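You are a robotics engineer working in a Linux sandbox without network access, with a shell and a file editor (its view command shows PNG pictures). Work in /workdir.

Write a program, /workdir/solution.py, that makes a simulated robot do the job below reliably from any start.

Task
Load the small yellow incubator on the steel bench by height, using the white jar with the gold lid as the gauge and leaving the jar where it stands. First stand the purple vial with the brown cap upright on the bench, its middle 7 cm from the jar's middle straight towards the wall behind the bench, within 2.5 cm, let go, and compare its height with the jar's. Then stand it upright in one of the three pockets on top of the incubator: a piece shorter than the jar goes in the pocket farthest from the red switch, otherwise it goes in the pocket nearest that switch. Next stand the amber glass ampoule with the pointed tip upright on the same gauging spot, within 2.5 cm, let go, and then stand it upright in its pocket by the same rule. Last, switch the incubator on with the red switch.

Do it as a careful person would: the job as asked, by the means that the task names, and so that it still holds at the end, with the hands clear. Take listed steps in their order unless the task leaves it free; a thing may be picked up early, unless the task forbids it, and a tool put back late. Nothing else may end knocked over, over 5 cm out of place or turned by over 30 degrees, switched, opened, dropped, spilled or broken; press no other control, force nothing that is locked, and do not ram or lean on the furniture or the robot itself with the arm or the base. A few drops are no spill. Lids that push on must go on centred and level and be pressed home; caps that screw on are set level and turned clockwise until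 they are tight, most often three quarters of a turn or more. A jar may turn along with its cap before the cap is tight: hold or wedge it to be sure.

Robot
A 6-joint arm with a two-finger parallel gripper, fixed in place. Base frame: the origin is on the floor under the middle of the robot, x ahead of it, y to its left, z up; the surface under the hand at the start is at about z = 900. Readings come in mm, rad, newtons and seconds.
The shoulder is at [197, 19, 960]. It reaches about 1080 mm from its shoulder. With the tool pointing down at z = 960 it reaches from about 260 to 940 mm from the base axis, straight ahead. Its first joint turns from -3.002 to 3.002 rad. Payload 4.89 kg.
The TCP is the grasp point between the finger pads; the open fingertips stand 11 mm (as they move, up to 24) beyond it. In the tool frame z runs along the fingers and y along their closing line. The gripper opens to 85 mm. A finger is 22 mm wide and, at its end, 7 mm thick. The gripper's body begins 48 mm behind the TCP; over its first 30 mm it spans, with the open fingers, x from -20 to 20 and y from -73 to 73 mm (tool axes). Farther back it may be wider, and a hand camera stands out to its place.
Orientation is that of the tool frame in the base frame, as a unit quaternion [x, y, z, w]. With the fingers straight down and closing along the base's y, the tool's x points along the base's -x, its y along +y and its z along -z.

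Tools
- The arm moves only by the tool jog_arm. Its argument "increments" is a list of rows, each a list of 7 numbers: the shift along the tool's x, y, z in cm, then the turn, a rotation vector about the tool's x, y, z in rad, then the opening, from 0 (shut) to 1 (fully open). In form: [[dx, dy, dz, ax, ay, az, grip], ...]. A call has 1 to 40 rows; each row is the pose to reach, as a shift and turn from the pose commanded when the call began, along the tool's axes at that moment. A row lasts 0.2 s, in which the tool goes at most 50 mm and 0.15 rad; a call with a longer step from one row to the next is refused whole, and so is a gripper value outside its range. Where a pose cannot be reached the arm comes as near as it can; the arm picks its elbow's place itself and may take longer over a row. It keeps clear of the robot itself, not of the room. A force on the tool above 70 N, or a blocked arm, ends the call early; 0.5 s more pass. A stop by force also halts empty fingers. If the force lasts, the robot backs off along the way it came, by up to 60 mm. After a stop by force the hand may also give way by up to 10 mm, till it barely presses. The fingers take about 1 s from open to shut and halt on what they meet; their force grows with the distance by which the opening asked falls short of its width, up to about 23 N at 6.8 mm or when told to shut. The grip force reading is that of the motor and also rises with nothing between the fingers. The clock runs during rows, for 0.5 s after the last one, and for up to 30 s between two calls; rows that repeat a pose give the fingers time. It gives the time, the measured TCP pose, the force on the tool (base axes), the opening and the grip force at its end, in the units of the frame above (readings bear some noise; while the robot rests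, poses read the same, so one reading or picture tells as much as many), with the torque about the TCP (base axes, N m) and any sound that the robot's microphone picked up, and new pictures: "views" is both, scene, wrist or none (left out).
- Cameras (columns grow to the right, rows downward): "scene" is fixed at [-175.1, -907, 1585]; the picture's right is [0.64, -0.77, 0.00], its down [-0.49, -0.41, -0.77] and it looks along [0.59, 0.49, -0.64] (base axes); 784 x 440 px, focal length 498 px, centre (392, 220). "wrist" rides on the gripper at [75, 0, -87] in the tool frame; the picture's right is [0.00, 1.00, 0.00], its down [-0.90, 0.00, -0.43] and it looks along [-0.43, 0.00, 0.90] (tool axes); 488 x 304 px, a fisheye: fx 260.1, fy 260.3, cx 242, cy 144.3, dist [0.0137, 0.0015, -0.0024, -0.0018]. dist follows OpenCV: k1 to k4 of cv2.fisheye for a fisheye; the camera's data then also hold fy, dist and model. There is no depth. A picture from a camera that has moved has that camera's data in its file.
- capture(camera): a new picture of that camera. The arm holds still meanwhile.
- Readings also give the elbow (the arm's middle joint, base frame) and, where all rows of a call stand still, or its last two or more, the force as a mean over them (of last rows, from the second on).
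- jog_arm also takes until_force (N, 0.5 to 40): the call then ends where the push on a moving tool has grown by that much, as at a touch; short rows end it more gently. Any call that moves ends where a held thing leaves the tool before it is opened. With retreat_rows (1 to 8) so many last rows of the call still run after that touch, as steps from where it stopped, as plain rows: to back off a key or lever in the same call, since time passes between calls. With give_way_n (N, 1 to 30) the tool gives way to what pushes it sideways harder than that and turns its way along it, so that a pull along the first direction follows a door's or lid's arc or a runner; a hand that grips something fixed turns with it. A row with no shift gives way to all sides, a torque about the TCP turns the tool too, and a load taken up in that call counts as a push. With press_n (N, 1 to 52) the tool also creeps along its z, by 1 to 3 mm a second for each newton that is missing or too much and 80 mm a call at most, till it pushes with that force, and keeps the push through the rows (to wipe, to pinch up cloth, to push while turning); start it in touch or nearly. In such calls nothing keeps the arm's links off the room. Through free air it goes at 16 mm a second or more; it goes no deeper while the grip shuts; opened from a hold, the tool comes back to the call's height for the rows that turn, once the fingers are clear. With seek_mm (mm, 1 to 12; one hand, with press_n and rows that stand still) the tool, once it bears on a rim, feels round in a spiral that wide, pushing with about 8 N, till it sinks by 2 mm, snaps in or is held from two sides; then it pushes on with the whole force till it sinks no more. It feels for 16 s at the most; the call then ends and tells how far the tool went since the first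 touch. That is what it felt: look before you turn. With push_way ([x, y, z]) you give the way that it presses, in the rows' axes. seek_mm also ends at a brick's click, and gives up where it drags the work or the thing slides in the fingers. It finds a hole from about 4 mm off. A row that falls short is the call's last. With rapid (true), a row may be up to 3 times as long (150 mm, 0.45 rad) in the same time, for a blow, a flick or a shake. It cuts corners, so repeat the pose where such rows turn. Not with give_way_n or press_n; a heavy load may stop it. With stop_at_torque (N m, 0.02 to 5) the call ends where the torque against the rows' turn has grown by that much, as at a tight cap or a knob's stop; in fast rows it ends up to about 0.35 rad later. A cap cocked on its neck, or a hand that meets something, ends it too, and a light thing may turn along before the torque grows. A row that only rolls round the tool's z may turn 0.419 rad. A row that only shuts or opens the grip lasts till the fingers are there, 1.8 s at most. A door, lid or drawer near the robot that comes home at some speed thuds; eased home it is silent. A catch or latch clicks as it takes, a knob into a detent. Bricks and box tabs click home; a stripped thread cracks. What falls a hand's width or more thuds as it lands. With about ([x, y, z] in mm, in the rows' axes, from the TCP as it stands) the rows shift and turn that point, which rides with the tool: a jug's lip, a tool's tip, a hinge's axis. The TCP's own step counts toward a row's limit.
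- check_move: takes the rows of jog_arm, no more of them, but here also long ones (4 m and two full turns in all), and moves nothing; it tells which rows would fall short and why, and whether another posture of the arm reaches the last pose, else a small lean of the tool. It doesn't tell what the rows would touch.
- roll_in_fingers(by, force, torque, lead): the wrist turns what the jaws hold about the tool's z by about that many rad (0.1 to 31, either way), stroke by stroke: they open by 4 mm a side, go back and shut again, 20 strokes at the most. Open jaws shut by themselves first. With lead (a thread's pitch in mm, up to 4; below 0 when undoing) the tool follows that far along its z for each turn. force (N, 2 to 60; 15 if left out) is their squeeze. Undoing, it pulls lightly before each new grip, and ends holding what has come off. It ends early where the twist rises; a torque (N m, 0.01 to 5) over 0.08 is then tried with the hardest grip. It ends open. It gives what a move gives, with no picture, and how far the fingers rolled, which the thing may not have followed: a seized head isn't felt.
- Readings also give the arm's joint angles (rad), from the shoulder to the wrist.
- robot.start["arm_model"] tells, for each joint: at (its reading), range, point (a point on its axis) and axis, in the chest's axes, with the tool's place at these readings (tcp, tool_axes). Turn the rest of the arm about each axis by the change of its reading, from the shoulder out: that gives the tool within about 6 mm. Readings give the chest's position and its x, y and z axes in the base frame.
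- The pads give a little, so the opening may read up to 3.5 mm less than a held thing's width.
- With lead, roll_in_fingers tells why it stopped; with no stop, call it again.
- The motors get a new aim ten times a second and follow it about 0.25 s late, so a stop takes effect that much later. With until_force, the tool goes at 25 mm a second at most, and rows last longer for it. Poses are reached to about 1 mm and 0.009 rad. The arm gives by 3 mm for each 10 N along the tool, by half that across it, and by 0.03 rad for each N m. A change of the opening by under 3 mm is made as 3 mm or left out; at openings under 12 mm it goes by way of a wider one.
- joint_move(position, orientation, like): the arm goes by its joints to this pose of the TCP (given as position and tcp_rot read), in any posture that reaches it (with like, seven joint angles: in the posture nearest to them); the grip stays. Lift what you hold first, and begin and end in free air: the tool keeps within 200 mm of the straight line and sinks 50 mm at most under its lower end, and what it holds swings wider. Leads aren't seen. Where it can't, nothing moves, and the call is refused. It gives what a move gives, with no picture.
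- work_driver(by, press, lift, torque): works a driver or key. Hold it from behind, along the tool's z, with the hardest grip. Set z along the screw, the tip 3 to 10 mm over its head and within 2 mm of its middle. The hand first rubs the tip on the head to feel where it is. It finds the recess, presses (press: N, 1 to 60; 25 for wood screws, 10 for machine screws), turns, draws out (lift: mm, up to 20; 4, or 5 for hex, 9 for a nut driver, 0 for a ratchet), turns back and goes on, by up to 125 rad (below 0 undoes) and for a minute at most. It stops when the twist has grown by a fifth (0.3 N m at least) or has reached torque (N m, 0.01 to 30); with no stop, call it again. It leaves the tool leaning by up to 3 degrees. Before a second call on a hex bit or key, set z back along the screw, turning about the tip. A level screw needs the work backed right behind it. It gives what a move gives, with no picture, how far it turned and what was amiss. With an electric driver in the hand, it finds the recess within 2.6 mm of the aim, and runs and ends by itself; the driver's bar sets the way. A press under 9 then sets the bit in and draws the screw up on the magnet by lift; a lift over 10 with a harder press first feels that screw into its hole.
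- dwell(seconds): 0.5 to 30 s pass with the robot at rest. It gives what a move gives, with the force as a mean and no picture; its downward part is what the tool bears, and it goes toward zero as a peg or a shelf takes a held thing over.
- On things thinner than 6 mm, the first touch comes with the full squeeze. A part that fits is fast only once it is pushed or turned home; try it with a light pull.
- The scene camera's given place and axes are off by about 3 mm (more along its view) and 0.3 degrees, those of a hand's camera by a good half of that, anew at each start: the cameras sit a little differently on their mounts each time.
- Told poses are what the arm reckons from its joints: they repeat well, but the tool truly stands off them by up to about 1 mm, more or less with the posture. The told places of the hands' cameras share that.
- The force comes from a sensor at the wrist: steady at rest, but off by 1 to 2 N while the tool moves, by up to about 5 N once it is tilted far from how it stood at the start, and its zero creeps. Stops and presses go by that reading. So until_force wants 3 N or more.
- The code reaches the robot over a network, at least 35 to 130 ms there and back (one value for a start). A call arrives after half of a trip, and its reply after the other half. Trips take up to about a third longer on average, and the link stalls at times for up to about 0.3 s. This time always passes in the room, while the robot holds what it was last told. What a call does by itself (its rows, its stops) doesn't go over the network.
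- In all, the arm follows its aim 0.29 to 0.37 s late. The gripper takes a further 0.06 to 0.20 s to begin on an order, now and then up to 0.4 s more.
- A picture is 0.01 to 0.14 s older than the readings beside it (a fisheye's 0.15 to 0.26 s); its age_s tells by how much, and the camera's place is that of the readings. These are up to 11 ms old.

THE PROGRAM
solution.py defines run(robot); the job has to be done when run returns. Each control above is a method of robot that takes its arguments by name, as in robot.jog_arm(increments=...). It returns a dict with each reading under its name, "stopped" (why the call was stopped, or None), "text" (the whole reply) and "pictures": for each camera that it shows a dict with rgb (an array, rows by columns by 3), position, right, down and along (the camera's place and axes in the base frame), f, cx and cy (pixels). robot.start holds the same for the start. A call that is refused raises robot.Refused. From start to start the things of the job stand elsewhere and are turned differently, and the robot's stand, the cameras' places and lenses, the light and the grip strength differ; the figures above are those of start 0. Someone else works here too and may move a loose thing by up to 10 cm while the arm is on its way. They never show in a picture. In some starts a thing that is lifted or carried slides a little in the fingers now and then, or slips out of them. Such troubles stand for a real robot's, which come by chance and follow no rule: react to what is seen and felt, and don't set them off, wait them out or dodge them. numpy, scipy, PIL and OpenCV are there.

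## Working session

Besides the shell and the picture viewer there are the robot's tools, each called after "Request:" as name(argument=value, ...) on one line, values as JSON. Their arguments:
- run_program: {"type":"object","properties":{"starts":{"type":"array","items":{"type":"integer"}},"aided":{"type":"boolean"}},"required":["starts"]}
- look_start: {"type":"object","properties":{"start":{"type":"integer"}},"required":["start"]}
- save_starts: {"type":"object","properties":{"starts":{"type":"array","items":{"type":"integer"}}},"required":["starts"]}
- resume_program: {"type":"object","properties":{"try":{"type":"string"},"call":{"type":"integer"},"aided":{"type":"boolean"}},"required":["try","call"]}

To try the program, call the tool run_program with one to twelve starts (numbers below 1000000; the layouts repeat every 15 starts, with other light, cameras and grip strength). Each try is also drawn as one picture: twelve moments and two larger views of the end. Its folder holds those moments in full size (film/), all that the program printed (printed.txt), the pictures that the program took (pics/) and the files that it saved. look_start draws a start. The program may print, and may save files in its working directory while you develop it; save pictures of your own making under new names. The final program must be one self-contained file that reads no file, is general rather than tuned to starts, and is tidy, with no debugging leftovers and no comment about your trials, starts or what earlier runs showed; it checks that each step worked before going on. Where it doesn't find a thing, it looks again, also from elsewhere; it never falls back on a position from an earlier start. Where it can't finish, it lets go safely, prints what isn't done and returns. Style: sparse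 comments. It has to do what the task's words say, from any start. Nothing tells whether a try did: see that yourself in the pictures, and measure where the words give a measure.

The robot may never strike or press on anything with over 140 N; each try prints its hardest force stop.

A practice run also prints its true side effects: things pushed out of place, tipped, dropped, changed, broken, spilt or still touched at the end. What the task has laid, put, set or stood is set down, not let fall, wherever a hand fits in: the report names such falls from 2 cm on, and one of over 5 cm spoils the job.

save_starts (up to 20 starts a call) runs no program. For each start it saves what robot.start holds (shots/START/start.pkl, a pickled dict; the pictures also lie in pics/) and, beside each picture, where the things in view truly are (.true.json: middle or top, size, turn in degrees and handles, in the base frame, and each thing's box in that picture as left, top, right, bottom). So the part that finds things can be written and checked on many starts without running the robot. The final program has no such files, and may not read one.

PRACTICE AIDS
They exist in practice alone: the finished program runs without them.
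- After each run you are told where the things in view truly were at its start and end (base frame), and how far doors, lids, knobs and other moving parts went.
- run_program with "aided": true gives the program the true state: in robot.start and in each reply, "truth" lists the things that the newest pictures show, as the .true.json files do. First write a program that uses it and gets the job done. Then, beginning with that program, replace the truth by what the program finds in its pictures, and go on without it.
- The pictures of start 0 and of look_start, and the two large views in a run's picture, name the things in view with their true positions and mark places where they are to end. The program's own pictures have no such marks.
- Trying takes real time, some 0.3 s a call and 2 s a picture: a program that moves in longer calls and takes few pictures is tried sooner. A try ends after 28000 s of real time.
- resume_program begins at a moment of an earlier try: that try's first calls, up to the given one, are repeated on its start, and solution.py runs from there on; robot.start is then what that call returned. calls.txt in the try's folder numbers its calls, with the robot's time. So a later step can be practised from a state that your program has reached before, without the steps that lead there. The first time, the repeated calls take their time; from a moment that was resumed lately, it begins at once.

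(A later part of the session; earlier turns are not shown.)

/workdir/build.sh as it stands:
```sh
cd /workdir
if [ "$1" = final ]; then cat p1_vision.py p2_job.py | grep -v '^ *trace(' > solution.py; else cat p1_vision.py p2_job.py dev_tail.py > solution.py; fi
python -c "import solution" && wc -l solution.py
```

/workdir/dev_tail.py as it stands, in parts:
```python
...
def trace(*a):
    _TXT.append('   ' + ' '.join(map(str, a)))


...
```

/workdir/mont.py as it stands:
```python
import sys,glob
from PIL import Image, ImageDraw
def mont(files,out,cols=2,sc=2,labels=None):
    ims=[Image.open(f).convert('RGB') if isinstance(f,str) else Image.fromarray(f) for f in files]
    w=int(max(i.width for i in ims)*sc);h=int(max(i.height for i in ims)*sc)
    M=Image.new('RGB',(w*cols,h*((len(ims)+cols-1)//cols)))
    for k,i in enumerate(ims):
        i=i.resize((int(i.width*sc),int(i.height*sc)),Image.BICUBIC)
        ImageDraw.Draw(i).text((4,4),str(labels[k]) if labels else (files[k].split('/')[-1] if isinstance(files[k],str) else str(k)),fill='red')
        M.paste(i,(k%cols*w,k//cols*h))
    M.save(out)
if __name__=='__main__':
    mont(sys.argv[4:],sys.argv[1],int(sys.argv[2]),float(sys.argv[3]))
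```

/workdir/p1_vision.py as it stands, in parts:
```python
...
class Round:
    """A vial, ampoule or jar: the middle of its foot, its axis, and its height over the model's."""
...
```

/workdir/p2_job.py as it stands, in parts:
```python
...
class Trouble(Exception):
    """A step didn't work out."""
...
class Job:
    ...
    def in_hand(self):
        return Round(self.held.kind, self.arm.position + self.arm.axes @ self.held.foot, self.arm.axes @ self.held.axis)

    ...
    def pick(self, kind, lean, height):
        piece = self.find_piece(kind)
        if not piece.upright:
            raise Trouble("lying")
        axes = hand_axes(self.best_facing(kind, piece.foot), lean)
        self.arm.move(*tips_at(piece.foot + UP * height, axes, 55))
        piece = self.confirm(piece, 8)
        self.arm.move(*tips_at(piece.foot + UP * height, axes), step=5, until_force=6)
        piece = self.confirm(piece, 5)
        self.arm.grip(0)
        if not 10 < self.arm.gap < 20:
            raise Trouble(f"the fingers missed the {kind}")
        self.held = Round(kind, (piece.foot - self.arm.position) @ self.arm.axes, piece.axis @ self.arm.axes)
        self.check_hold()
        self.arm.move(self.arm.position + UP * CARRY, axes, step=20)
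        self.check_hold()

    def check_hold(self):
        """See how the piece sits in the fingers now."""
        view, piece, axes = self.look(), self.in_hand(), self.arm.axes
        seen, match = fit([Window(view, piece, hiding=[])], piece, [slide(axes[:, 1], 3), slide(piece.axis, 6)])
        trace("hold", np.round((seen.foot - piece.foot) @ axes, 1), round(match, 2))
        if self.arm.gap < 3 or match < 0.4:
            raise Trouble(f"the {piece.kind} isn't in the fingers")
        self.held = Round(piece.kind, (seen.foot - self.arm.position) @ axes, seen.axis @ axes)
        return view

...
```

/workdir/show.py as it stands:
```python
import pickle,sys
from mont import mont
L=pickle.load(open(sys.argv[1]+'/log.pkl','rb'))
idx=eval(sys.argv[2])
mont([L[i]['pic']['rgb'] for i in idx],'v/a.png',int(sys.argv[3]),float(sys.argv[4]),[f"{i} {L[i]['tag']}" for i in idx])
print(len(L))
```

```bash
cd /workdir && cut -c1-250 runs/006_start7/trace.txt; python show.py runs/006_start7 "range(5,len(L))" 3 1.0
```

```text
c1 pic0 survey/search/scene st vial[319.0, -414.0, 924.0]/0 ampoule[435.0, -400.0, 928.0]/0 cubator[401.0, -698.0, 933.0]/0
c2 t3 survey/lookouts [384.6, -384.0, 1243.4] F[-0.1, -0.3, -0.2] gap 85.3 0.1  
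c3 t5 survey/lookouts [228.9, -499.2, 1243.7] F[0.8, 0.0, 0.1] gap 85.3 0.1  
c4 pic1 survey/lookouts st vial[319.0, -414.0, 924.0]/0 ampoule[435.0, -400.0, 928.0]/0 g cream[106.0, -672.0, 925.0]/0 cubator[401.0, -698.0, 933.0]/0
c5 t8 gauge/pick/find_piece/look_at/travel [262.8, -348.0, 1240.9] F[0.6, 0.2, 0.3] gap 42.8 0.0  
c6 pic2 gauge/pick/find_piece/look_at st vial[319.0, -414.0, 924.0]/0 ampoule[435.0, -400.0, 928.0]/0
c7 t11 gauge/pick/find_piece/look_at/travel [293.8, -385.7, 1048.0] F[0.4, 0.7, 0.6] gap 42.8 0.0  
c8 pic3 gauge/pick/find_piece/look_at st vial[319.0, -414.0, 924.0]/0 ampoule[435.0, -400.0, 928.0]/0 cubator[401.0, -698.0, 933.0]/0 g cream[106.0, -672.0, 925.0]/0
c9 t13 gauge/pick [306.5, -400.9, 1002.0] F[0.4, 0.8, 0.5] gap 42.8 0.0  
c10 pic4 gauge/pick/confirm st vial[319.0, -414.0, 924.0]/0 ampoule[435.0, -400.0, 928.0]/0 cubator[401.0, -698.0, 933.0]/0 g cream[106.0, -672.0, 925.0]/0
c11 t16 gauge/pick [317.1, -411.4, 948.5] F[0.4, 0.5, 0.4] gap 42.8 0.1  
c12 pic5 gauge/pick/confirm st vial[319.0, -414.0, 924.0]/0 ampoule[435.0, -400.0, 928.0]/0 cubator[401.0, -698.0, 933.0]/0 g cream[106.0, -672.0, 925.0]/0
c13 t18 gauge/pick [317.1, -411.4, 948.6] F[0.4, 0.5, 0.8] gap 16.6 37.6  
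c14 pic6 gauge/pick/check_hold st vial[319.0, -413.0, 924.0]/1 ampoule[435.0, -400.0, 928.0]/0 cubator[401.0, -698.0, 933.0]/0 g cream[106.0, -672.0, 925.0]/0
   hold [ 0.2 -0.1  0.6] 0.69
c15 t20 gauge/pick [316.8, -410.8, 1026.5] F[0.2, 0.9, -0.1] gap 16.6 38.3  
c16 pic7 gauge/pick/check_hold st vial[319.0, -413.0, 1002.0]/1 ampoule[435.0, -400.0, 928.0]/0 cubator[401.0, -698.0, 933.0]/0 g cream[106.0, -672.0, 925.0]/0
   hold [-0.   0.3 -0. ] 0.76
c17 t24 gauge/stand_on_spot/travel [134.1, -697.8, 1028.0] F[0.7, 0.8, 0.1] gap 16.6 37.3  
c18 pic8 gauge/stand_on_spot/check_hold st vial[135.0, -701.0, 1003.0]/1 ampoule[435.0, -400.0, 928.0]/0 g cream[106.0, -672.0, 925.0]/0 cubator[401.0, -698.0, 933.0]/0
   hold [ 0.1 -0.   0.5] 0.78
c19 t25 gauge/stand_on_spot [154.3, -718.7, 1027.9] F[0.2, 0.2, 0.2] gap 16.6 37.5  
c20 t27 gauge/stand_on_spot [153.8, -717.8, 964.7] F[0.4, 0.3, 0.3] gap 16.6 37.6  
c21 pic9 gauge/stand_on_spot/check_hold st vial[155.0, -720.0, 940.0]/1 ampoule[435.0, -400.0, 928.0]/0 g cream[106.0, -672.0, 925.0]/0 cubator[401.0, -698.0, 933.0]/0
   hold [-0.2  0.2 -0.6] 0.66
c22 t30 gauge/stand_on_spot/lower [153.9, -718.4, 948.8] F[0.5, 0.0, 1.3] gap 16.6 38.2 stopped in row 11: the force on the tool changed by as much as was asked; the commanded pose now lies on the row's line, as far along as the tool got 
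c23 pic10 gauge/stand_on_spot/lower/check_hold st vial[155.0, -721.0, 924.0]/0 ampoule[435.0, -400.0, 928.0]/0 g cream[106.0, -672.0, 925.0]/0 cubator[401.0, -698.0, 933.0]/0
   hold [0.2 1.5 0.7] 0.3
>>> Setback: the vial isn't in the fingers
c24 t32 recover [154.2, -718.4, 1032.6] F[0.4, 0.3, 0.2] gap 16.6 37.7  
c25 t33 recover/stand_on_spot/travel [133.0, -697.2, 1027.1] F[0.5, 0.3, 0.3] gap 16.6 37.7  
c26 pic11 recover/stand_on_spot/check_hold st vial[134.0, -700.0, 1002.0]/1 ampoule[435.0, -400.0, 928.0]/0 g cream[106.0, -672.0, 925.0]/0 cubator[401.0, -698.0, 933.0]/0
   hold [ 0.1 -0.3  0.3] 0.8
c27 t35 recover/stand_on_spot [154.0, -719.0, 1027.5] F[0.5, 0.7, 0.2] gap 16.6 38.0  
c28 t37 recover/stand_on_spot [153.7, -718.3, 964.6] F[-0.1, 0.3, 1.0] gap 16.6 38.1  
c29 pic12 recover/stand_on_spot/check_hold st vial[155.0, -721.0, 940.0]/1 ampoule[435.0, -400.0, 928.0]/0 g cream[106.0, -672.0, 925.0]/0 cubator[401.0, -698.0, 933.0]/0
   hold [0.  0.3 0.1] 0.68
c30 t40 recover/stand_on_spot/lower [154.2, -718.6, 948.6] F[0.1, 0.2, 0.9] gap 16.6 37.6 stopped in row 10: the force on the tool changed by as much as was asked; the commanded pose now lies on the row's line, as far along as the tool got 
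c31 pic13 recover/stand_on_spot/lower/check_hold st vial[155.0, -721.0, 924.0]/1 ampoule[435.0, -400.0, 928.0]/0 g cream[106.0, -672.0, 925.0]/0 cubator[401.0, -698.0, 933.0]/0
   hold [-0.1  1.5 -0.3] 0.33
>>> Not done: the vial isn't in the fingers
14
```

View /workdir/v/a.png

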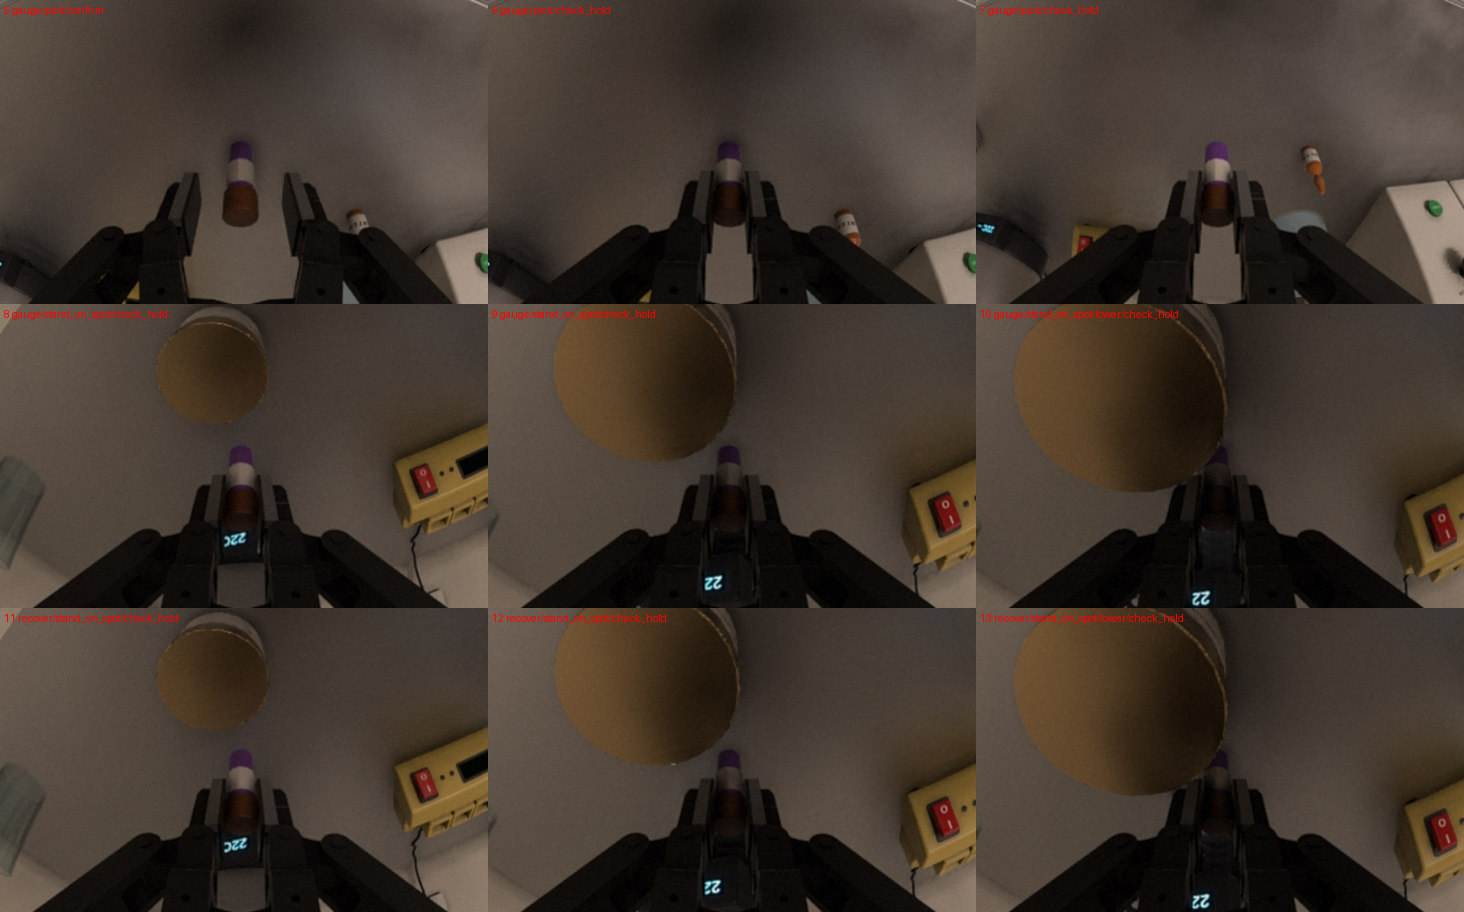

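```bash
cd /workdir && python - <<'E'
s=open('p2_job.py').read()
s=s.replace('''        if self.arm.gap < 3 or match < 0.4:
            raise Trouble(f"the {piece.kind} isn't in the fingers")
        self.held = Round(piece.kind, (seen.foot - self.arm.position) @ axes, seen.axis @ axes)
''','''        if self.arm.gap < 3:
            raise Trouble(f"the {piece.kind} isn't in the fingers")
        if match > 0.55:
            self.held = Round(piece.kind, (seen.foot - self.arm.position) @ axes, seen.axis @ axes)
''')
s=s.replace('''        self.check_hold()
        piece = self.in_hand()
        trace("lower"''','''        if self.in_hand().foot[2] > foot[2] + 4:
            self.check_hold()
        piece = self.in_hand()
        trace("lower"''')
open('p2_job.py','w').write(s)
E
sh build.sh
```

```text
873 solution.py
```

Request:
run_program(starts=[7,8], aided=true)

```text
start 7: the program ran to its end; ended at 144 s after 102 calls; force stops 0; side effects: none; picture: runs/007_start7/film.png
truly, at the start (base frame, mm): spore test vial middle [319.0, -414.0, 924.0], turned 53.0 degrees; sterilizing bench top top [523.0, -226.0, 900.0], turned -135.0 degrees; test incubator left pocket top [441.0, -690.0, 945.0], turned -135.0 degrees; lifting ampoule middle [435.0, -400.0, 928.0], turned -113.0 degrees; test incubator right pocket top [393.0, -738.0, 945.0], turned -135.0 degrees; test incubator power switch middle [335.0, -703.0, 942.0], turned to -7.0 degrees (shut -7.0, open 7.0); steam sterilizer dip tube middle [552.0, -495.0, 1034.0], slid to -0.0 (shut 0.0, open 110.0); steam sterilizer program dial middle [584.0, -301.0, 1050.0], turned to 0.0 degrees (shut 0.0, open 60.0); steam sterilizer door bolt middle [652.0, -235.0, 1135.0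], slid to 0.0 (shut 0.0, open 30.0); steam sterilizer start button middle [592.0, -309.0, 960.0], slid to -0.0 (shut 0.0, open 3.0); sterilizer feed cup middle [552.0, -495.0, 945.0], turned 135.0 degrees; test incubator middle [401.0, -698.0, 933.0], turned -135.0 degrees; steam sterilizer middle [789.0, -371.0, 1045.0], turned -135.0 degrees
truly, at the end (base frame, mm): spore test vial middle [441.0, -690.0, 969.0], turned 40.0 degrees; test incubator left pocket top [442.0, -690.0, 945.0], turned -134.0 degrees; lifting ampoule middle [394.0, -740.0, 973.0], turned -126.0 degrees; test incubator right pocket top [394.0, -739.0, 945.0], turned -134.0 degrees; test incubator power switch middle [336.0, -705.0, 942.0], turned to 7.0 degrees (shut -7.0, open 7.0); test incubator middle [402.0, -699.0, 933.0], turned -134.0 degrees; steam sterilizer dip tube middle [552.0, -495.0, 1034.0], slid to -0.0 (shut 0.0, open 110.0); test incubator cord middle [529.0, -853.0, 920.0]; sterilizer feed cup middle [552.0, -495.0, 945.0], turned 135.0 degrees; lid of the jar of firming cream middle [106.0, -672.0, 948.0], turned 135.0 degrees; jar of firming cream middle [106.0, -672.0, 925.0], turned 135.0 degrees; test incubator plug middle [606.0, -931.0, 1022.0], turned -135.0 degrees; water still lid middle [231.0, -956.0, 1140.0], turned to -0.0 degrees (shut 0.0, open 100.0); water still middle [230.0, -951.0, 1005.0], turned -135.0 degrees; sterilizing bench fourth stack top drawer middle [232.0, -636.0, 744.0], slid to 0.0 (shut 0.0, open 359.0); water still start button middle [133.0, -908.0, 935.0], slid to -0.0 (shut 0.0, open 3.0)
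truly, parts that move: test incubator power switch turns from -7 (shut) to 7 (open) degrees: -7 at the start, -7 to 7 on the way, 7 at the end; steam sterilizer dip tube slides from 0 (shut) to 110 (open) mm: -0 at the start, -0 to -0 on the way, -0 at the end; steam sterilizer program dial turns from 0 (shut) to 60 (open) degrees: 0 at the start, 0 to 0 on the way, 0 at the end; steam sterilizer door bolt slides from 0 (shut) to 30 (open) mm: 0 at the start, 0 to 0 on the way, 0 at the end; steam sterilizer start button slides from 0 (shut) to 3 (open) mm: -0 at the start, -0 to -0 on the way, -0 at the end; sterilizing bench fourth stack top drawer slides from 0 (shut) to 359 (open) mm: 0 at the start, 0 to 0 on the way, 0 at the end; sterilizing bench third stack top drawer slides from 0 (shut) to 359 (open) mm: 0 at the start, 0 to 0 on the way, 0 at the end; water still start button slides from 0 (shut) to 3 (open) mm: -0 at the start, -0 to -0 on the way, -0 at the end
>>> The vial measures 49 mm, the jar 55 mm.
>>> The ampoule measures 58 mm, the jar 55 mm.

start 8: the program ran to its end; ended at 144 s after 107 calls; force stops 0; side effects: none; picture: runs/007_start8/film.png
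truly, at the start (base frame, mm): spore test vial middle [328.0, -348.0, 924.0], turned 68.0 degrees; sterilizing bench top top [523.0, -156.0, 900.0], turned -135.0 degrees; test incubator left pocket top [441.0, -619.0, 945.0], turned -135.0 degrees; lifting ampoule middle [383.0, -192.0, 928.0], turned -43.0 degrees; test incubator right pocket top [393.0, -668.0, 945.0], turned -135.0 degrees; test incubator power switch middle [335.0, -632.0, 942.0], turned to -7.0 degrees (shut -7.0, open 7.0); steam sterilizer dip tube middle [552.0, -424.0, 1034.0], slid to -0.0 (shut 0.0, open 110.0); steam sterilizer program dial middle [584.0, -230.0, 1050.0], turned to 0.0 degrees (shut 0.0, open 60.0); steam sterilizer door bolt middle [652.0, -164.0, 1135.0], slid to 0.0 (shut 0.0, open 30.0); steam sterilizer start button middle [592.0, -238.0, 960.0], slid to -0.0 (shut 0.0, open 3.0); sterilizer feed cup middle [552.0, -424.0, 945.0], turned 135.0 degrees; test incubator middle [401.0, -628.0, 933.0], turned -135.0 degrees
truly, at the end (base frame, mm): spore test vial middle [442.0, -620.0, 969.0], turned 54.0 degrees; test incubator left pocket top [442.0, -620.0, 945.0], turned -134.0 degrees; lifting ampoule middle [395.0, -669.0, 973.0], turned -57.0 degrees; test incubator right pocket top [394.0, -668.0, 945.0], turned -134.0 degrees; test incubator power switch middle [336.0, -634.0, 942.0], turned to 7.0 degrees (shut -7.0, open 7.0); test incubator middle [402.0, -628.0, 933.0], turned -134.0 degrees; steam sterilizer dip tube middle [552.0, -424.0, 1034.0], slid to -0.0 (shut 0.0, open 110.0); test incubator cord middle [529.0, -782.0, 920.0]; sterilizer feed cup middle [552.0, -424.0, 945.0], turned 135.0 degrees; lid of the jar of firming cream middle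 [106.0, -601.0, 948.0], turned 135.0 degrees; jar of firming cream middle [106.0, -601.0, 925.0], turned 135.0 degrees; test incubator plug middle [606.0, -860.0, 1022.0], turned -135.0 degrees; water still lid middle [231.0, -885.0, 1140.0], turned to -0.0 degrees (shut 0.0, open 100.0); water still middle [230.0, -880.0, 1005.0], turned -135.0 degrees; sterilizing bench fourth stack top drawer middle [232.0, -565.0, 744.0], slid to 0.0 (shut 0.0, open 359.0); water still start button middle [133.0, -838.0, 935.0], slid to -0.0 (shut 0.0, open 3.0)
truly, parts that move: test incubator power switch turns from -7 (shut) to 7 (open) degrees: -7 at the start, -7 to 7 on the way, 7 at the end; steam sterilizer dip tube slides from 0 (shut) to 110 (open) mm: -0 at the start, -0 to -0 on the way, -0 at the end; steam sterilizer program dial turns from 0 (shut) to 60 (open) degrees: 0 at the start, 0 to 0 on the way, 0 at the end; steam sterilizer door bolt slides from 0 (shut) to 30 (open) mm: 0 at the start, 0 to 0 on the way, 0 at the end; steam sterilizer start button slides from 0 (shut) to 3 (open) mm: -0 at the start, -0 to -0 on the way, -0 at the end; sterilizing bench fourth stack top drawer slides from 0 (shut) to 359 (open) mm: 0 at the start, 0 to 0 on the way, 0 at the end; sterilizing bench third stack top drawer slides from 0 (shut) to 359 (open) mm: 0 at the start, 0 to 0 on the way, 0 at the end; water still start button slides from 0 (shut) to 3 (open) mm: -0 at the start, -0 to -0 on the way, -0 at the end
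>>> The vial measures 46 mm, the jar 54 mm.
>>> The ampoule measures 55 mm, the jar 54 mm.
```

```bash
cd /workdir && grep -v ' pic' runs/007_start7/trace.txt | tail -n +14 | cut -c1-150
```

```text
c20 t26 gauge/stand_on_spot [153.6, -718.5, 964.4] F[0.4, 0.5, 0.4] gap 16.6 38.1  
   hold [0.1 0.4 0.2] 0.59
c22 t29 gauge/stand_on_spot/lower [153.8, -718.6, 949.1] F[0.4, 0.0, 0.6] gap 16.6 38.2 stopped in row 11: the force on the tool changed by as much as
   lower [ 0.2  0.4 -0.4]
c23 t31 gauge/stand_on_spot/lower [153.8, -718.6, 949.1] F[0.6, 0.3, 0.3] gap 33.1 0.0  
c24 t33 gauge/stand_on_spot/lower [148.6, -703.6, 1006.9] F[0.4, -0.1, -0.1] gap 33.1 0.0  
c26 t36 gauge [176.0, -669.6, 1004.2] F[-0.7, -0.2, 0.0] gap 85.0 0.0  
   gauge vial 48.8 0.68
   gauge jar 55.3 0.87
>>> The vial measures 49 mm, the jar 55 mm.
c28 t38 load/pick/find_piece/look_at [176.0, -669.1, 1039.2] F[-1.0, 0.3, -0.7] gap 42.8 0.1  
c29 t41 load/pick/find_piece/look_at/travel [132.1, -689.3, 1048.5] F[0.2, 0.6, 0.1] gap 42.8 0.0  
c31 t43 load/pick [149.7, -714.8, 1004.3] F[0.0, 0.2, -0.2] gap 42.8 0.2  
c33 t46 load/pick [154.4, -720.5, 950.9] F[0.3, 0.5, 0.2] gap 42.8 0.1  
c35 t48 load/pick [154.4, -720.5, 951.0] F[-0.1, 0.3, 0.2] gap 16.9 38.2  
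   hold [0.1 0.1 0.7] 0.67
c37 t50 load/pick [154.4, -720.8, 1028.3] F[-0.1, 0.0, -0.5] gap 16.9 37.6  
   hold [0.  0.4 0. ] 0.88
c39 t53 load [440.6, -688.5, 1033.6] F[0.0, 0.4, -0.4] gap 16.9 38.1  
   hold [-0.  -0.  -0.2] 0.82
c41 t55 load [440.7, -689.3, 1024.8] F[0.1, 0.2, 0.1] gap 16.9 37.4  
c42 t59 load/lower [440.0, -689.4, 995.8] F[0.0, 0.0, 0.9] gap 16.9 37.3 stopped in row 17: the force on the tool changed by as much as was asked; the
   lower [-0.6 -0.1 -0.7]
c43 t60 load/lower [440.0, -689.4, 995.8] F[0.0, 0.3, 0.5] gap 32.8 0.0  
c44 t63 load/lower [434.4, -683.6, 1055.0] F[0.0, 0.3, -0.4] gap 32.8 0.0  
   seated vial [-1.3  0.8  0. ] 0.7
c46 t66 gauge/pick/find_piece/look_at/travel [412.6, -372.7, 1048.3] F[0.4, 0.3, 0.0] gap 42.8 0.0  
c48 t67 gauge/pick [422.6, -386.9, 991.0] F[0.1, 0.4, 0.8] gap 42.8 0.1  
c50 t71 gauge/pick [433.6, -397.0, 937.2] F[0.3, 0.8, 0.4] gap 42.8 0.1  
c52 t73 gauge/pick [433.5, -397.0, 937.3] F[0.5, 0.7, 0.3] gap 15.8 37.9  
   hold [0.1 0.7 0.4] 0.78
c54 t75 gauge/pick [433.3, -396.7, 1015.5] F[0.5, 0.4, -0.2] gap 15.8 38.6  
   hold [0.1 0.2 0.2] 0.78
c56 t78 gauge/stand_on_spot/travel [130.3, -695.7, 1018.6] F[0.3, 0.4, 0.3] gap 15.8 38.1  
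   hold [-0.2  0.5 -0.6] 0.83
c58 t80 gauge/stand_on_spot [153.8, -719.1, 1015.0] F[0.0, 0.6, 0.3] gap 15.8 37.9  
c59 t82 gauge/stand_on_spot [153.7, -718.9, 952.5] F[0.2, 0.4, 0.3] gap 15.8 38.4  
   hold [ 0.1 -0.7  0.4] 0.32
c61 t85 gauge/stand_on_spot/lower [152.5, -718.7, 937.3] F[0.4, -0.1, 0.8] gap 15.8 37.8 stopped in row 10: the force on the tool changed by as much a
   lower [-0.8  0.1  0.1]
c62 t86 gauge/stand_on_spot/lower [152.5, -718.8, 937.3] F[0.5, -0.1, 0.8] gap 33.5 0.1  
c63 t89 gauge/stand_on_spot/lower [147.9, -703.9, 995.0] F[0.4, 0.3, -0.5] gap 33.5 0.1  
c65 t90 gauge [148.0, -704.2, 1008.1] F[0.0, 0.6, -0.5] gap 33.5 0.0  
c66 t93 gauge [176.7, -669.1, 1004.2] F[-0.9, 0.1, -0.4] gap 85.3 0.0  
   gauge ampoule 57.5 0.62
   gauge jar 55.5 0.83
>>> The ampoule measures 58 mm, the jar 55 mm.
c68 t95 load/pick/find_piece/look_at [175.7, -669.0, 1039.3] F[-0.7, 0.4, -0.3] gap 42.5 0.0  
c69 t98 load/pick/find_piece/look_at/travel [132.1, -688.6, 1048.1] F[0.1, 0.6, 0.3] gap 42.5 0.1  
c71 t100 load/pick [148.1, -714.3, 999.3] F[0.2, 0.3, 0.4] gap 42.5 0.1  
c73 t104 load/pick [153.6, -720.7, 945.1] F[0.2, 0.1, 0.3] gap 42.5 0.1  
c75 t106 load/pick [153.7, -720.5, 945.4] F[-0.1, 0.1, -0.2] gap 15.5 37.6  
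   hold [0.  0.3 0.3] 0.75
c77 t108 load/pick [153.7, -720.5, 1023.3] F[0.2, 0.6, 0.1] gap 15.5 37.5  
   hold [-0.2  0.2 -1.1] 0.87
c79 t111 load [393.8, -737.7, 1025.9] F[-0.4, 0.3, 0.3] gap 15.5 37.6  
   hold [ 0.1 -0.3  0.6] 0.85
c81 t112 load [392.6, -737.7, 1017.8] F[0.1, 0.1, 0.8] gap 15.5 37.4  
c82 t116 load/lower [392.8, -738.9, 992.5] F[0.1, -0.3, 1.1] gap 15.5 37.5 stopped in row 16: the force on the tool changed by as much as was asked; t
   lower [-0.3 -0.9  2.3]
c83 t118 load/lower [392.8, -738.9, 992.5] F[0.2, 0.1, 0.9] gap 33.5 0.1  
c84 t120 load/lower [387.1, -732.4, 1051.7] F[0.4, 0.1, -0.3] gap 33.5 0.1  
   seated ampoule [ 0.2 -0.5  0. ] 0.82
c86 t122 switch_on/look_at_incubator [387.4, -685.1, 1058.7] F[0.4, -0.4, 0.0] gap 85.3 0.1  
   display 0.0
c88 t124 switch_on [387.3, -685.1, 1058.6] F[0.3, -0.2, 0.0] gap 0.0 24.6  
c89 t126 switch_on [298.5, -664.8, 1045.9] F[0.7, 2.5, -0.3] gap 0.0 24.3  
c90 t128 switch_on [298.6, -665.0, 1005.6] F[0.7, 2.3, 0.2] gap 0.0 24.7  
c92 t130 switch_on [320.6, -686.6, 973.7] F[0.4, 2.5, 0.0] gap 0.0 24.1  
c93 t132 switch_on [321.6, -687.7, 972.4] F[0.3, 2.2, 0.0] gap 0.0 24.9  
c94 t133 switch_on [321.9, -688.9, 971.5] F[0.6, 2.4, 0.0] gap 0.0 24.3  
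c95 t134 switch_on [322.6, -689.2, 971.0] F[-0.6, 2.6, 0.9] gap 0.0 28.3  
c96 t136 switch_on [322.7, -689.2, 970.9] F[-2.4, 4.7, 3.5] gap 0.0 28.2  
c97 t137 switch_on [323.0, -689.6, 970.9] F[-2.7, 7.6, 5.6] gap 0.0 27.8  
c98 t138 switch_on [323.3, -689.9, 971.0] F[-3.0, 9.0, 7.5] gap 0.0 28.4  
c99 t140 switch_on [325.0, -692.1, 969.1] F[-1.8, 4.7, 5.7] gap 0.0 27.6  ['heard: click']
c100 t141 switch_on [296.0, -662.3, 1028.5] F[0.5, 2.4, -0.2] gap 0.0 24.6  
c101 t144 switch_on/look_at_incubator [387.4, -685.2, 1058.4] F[-0.4, 0.3, 0.1] gap 85.3 0.1  
   display 0.445
```

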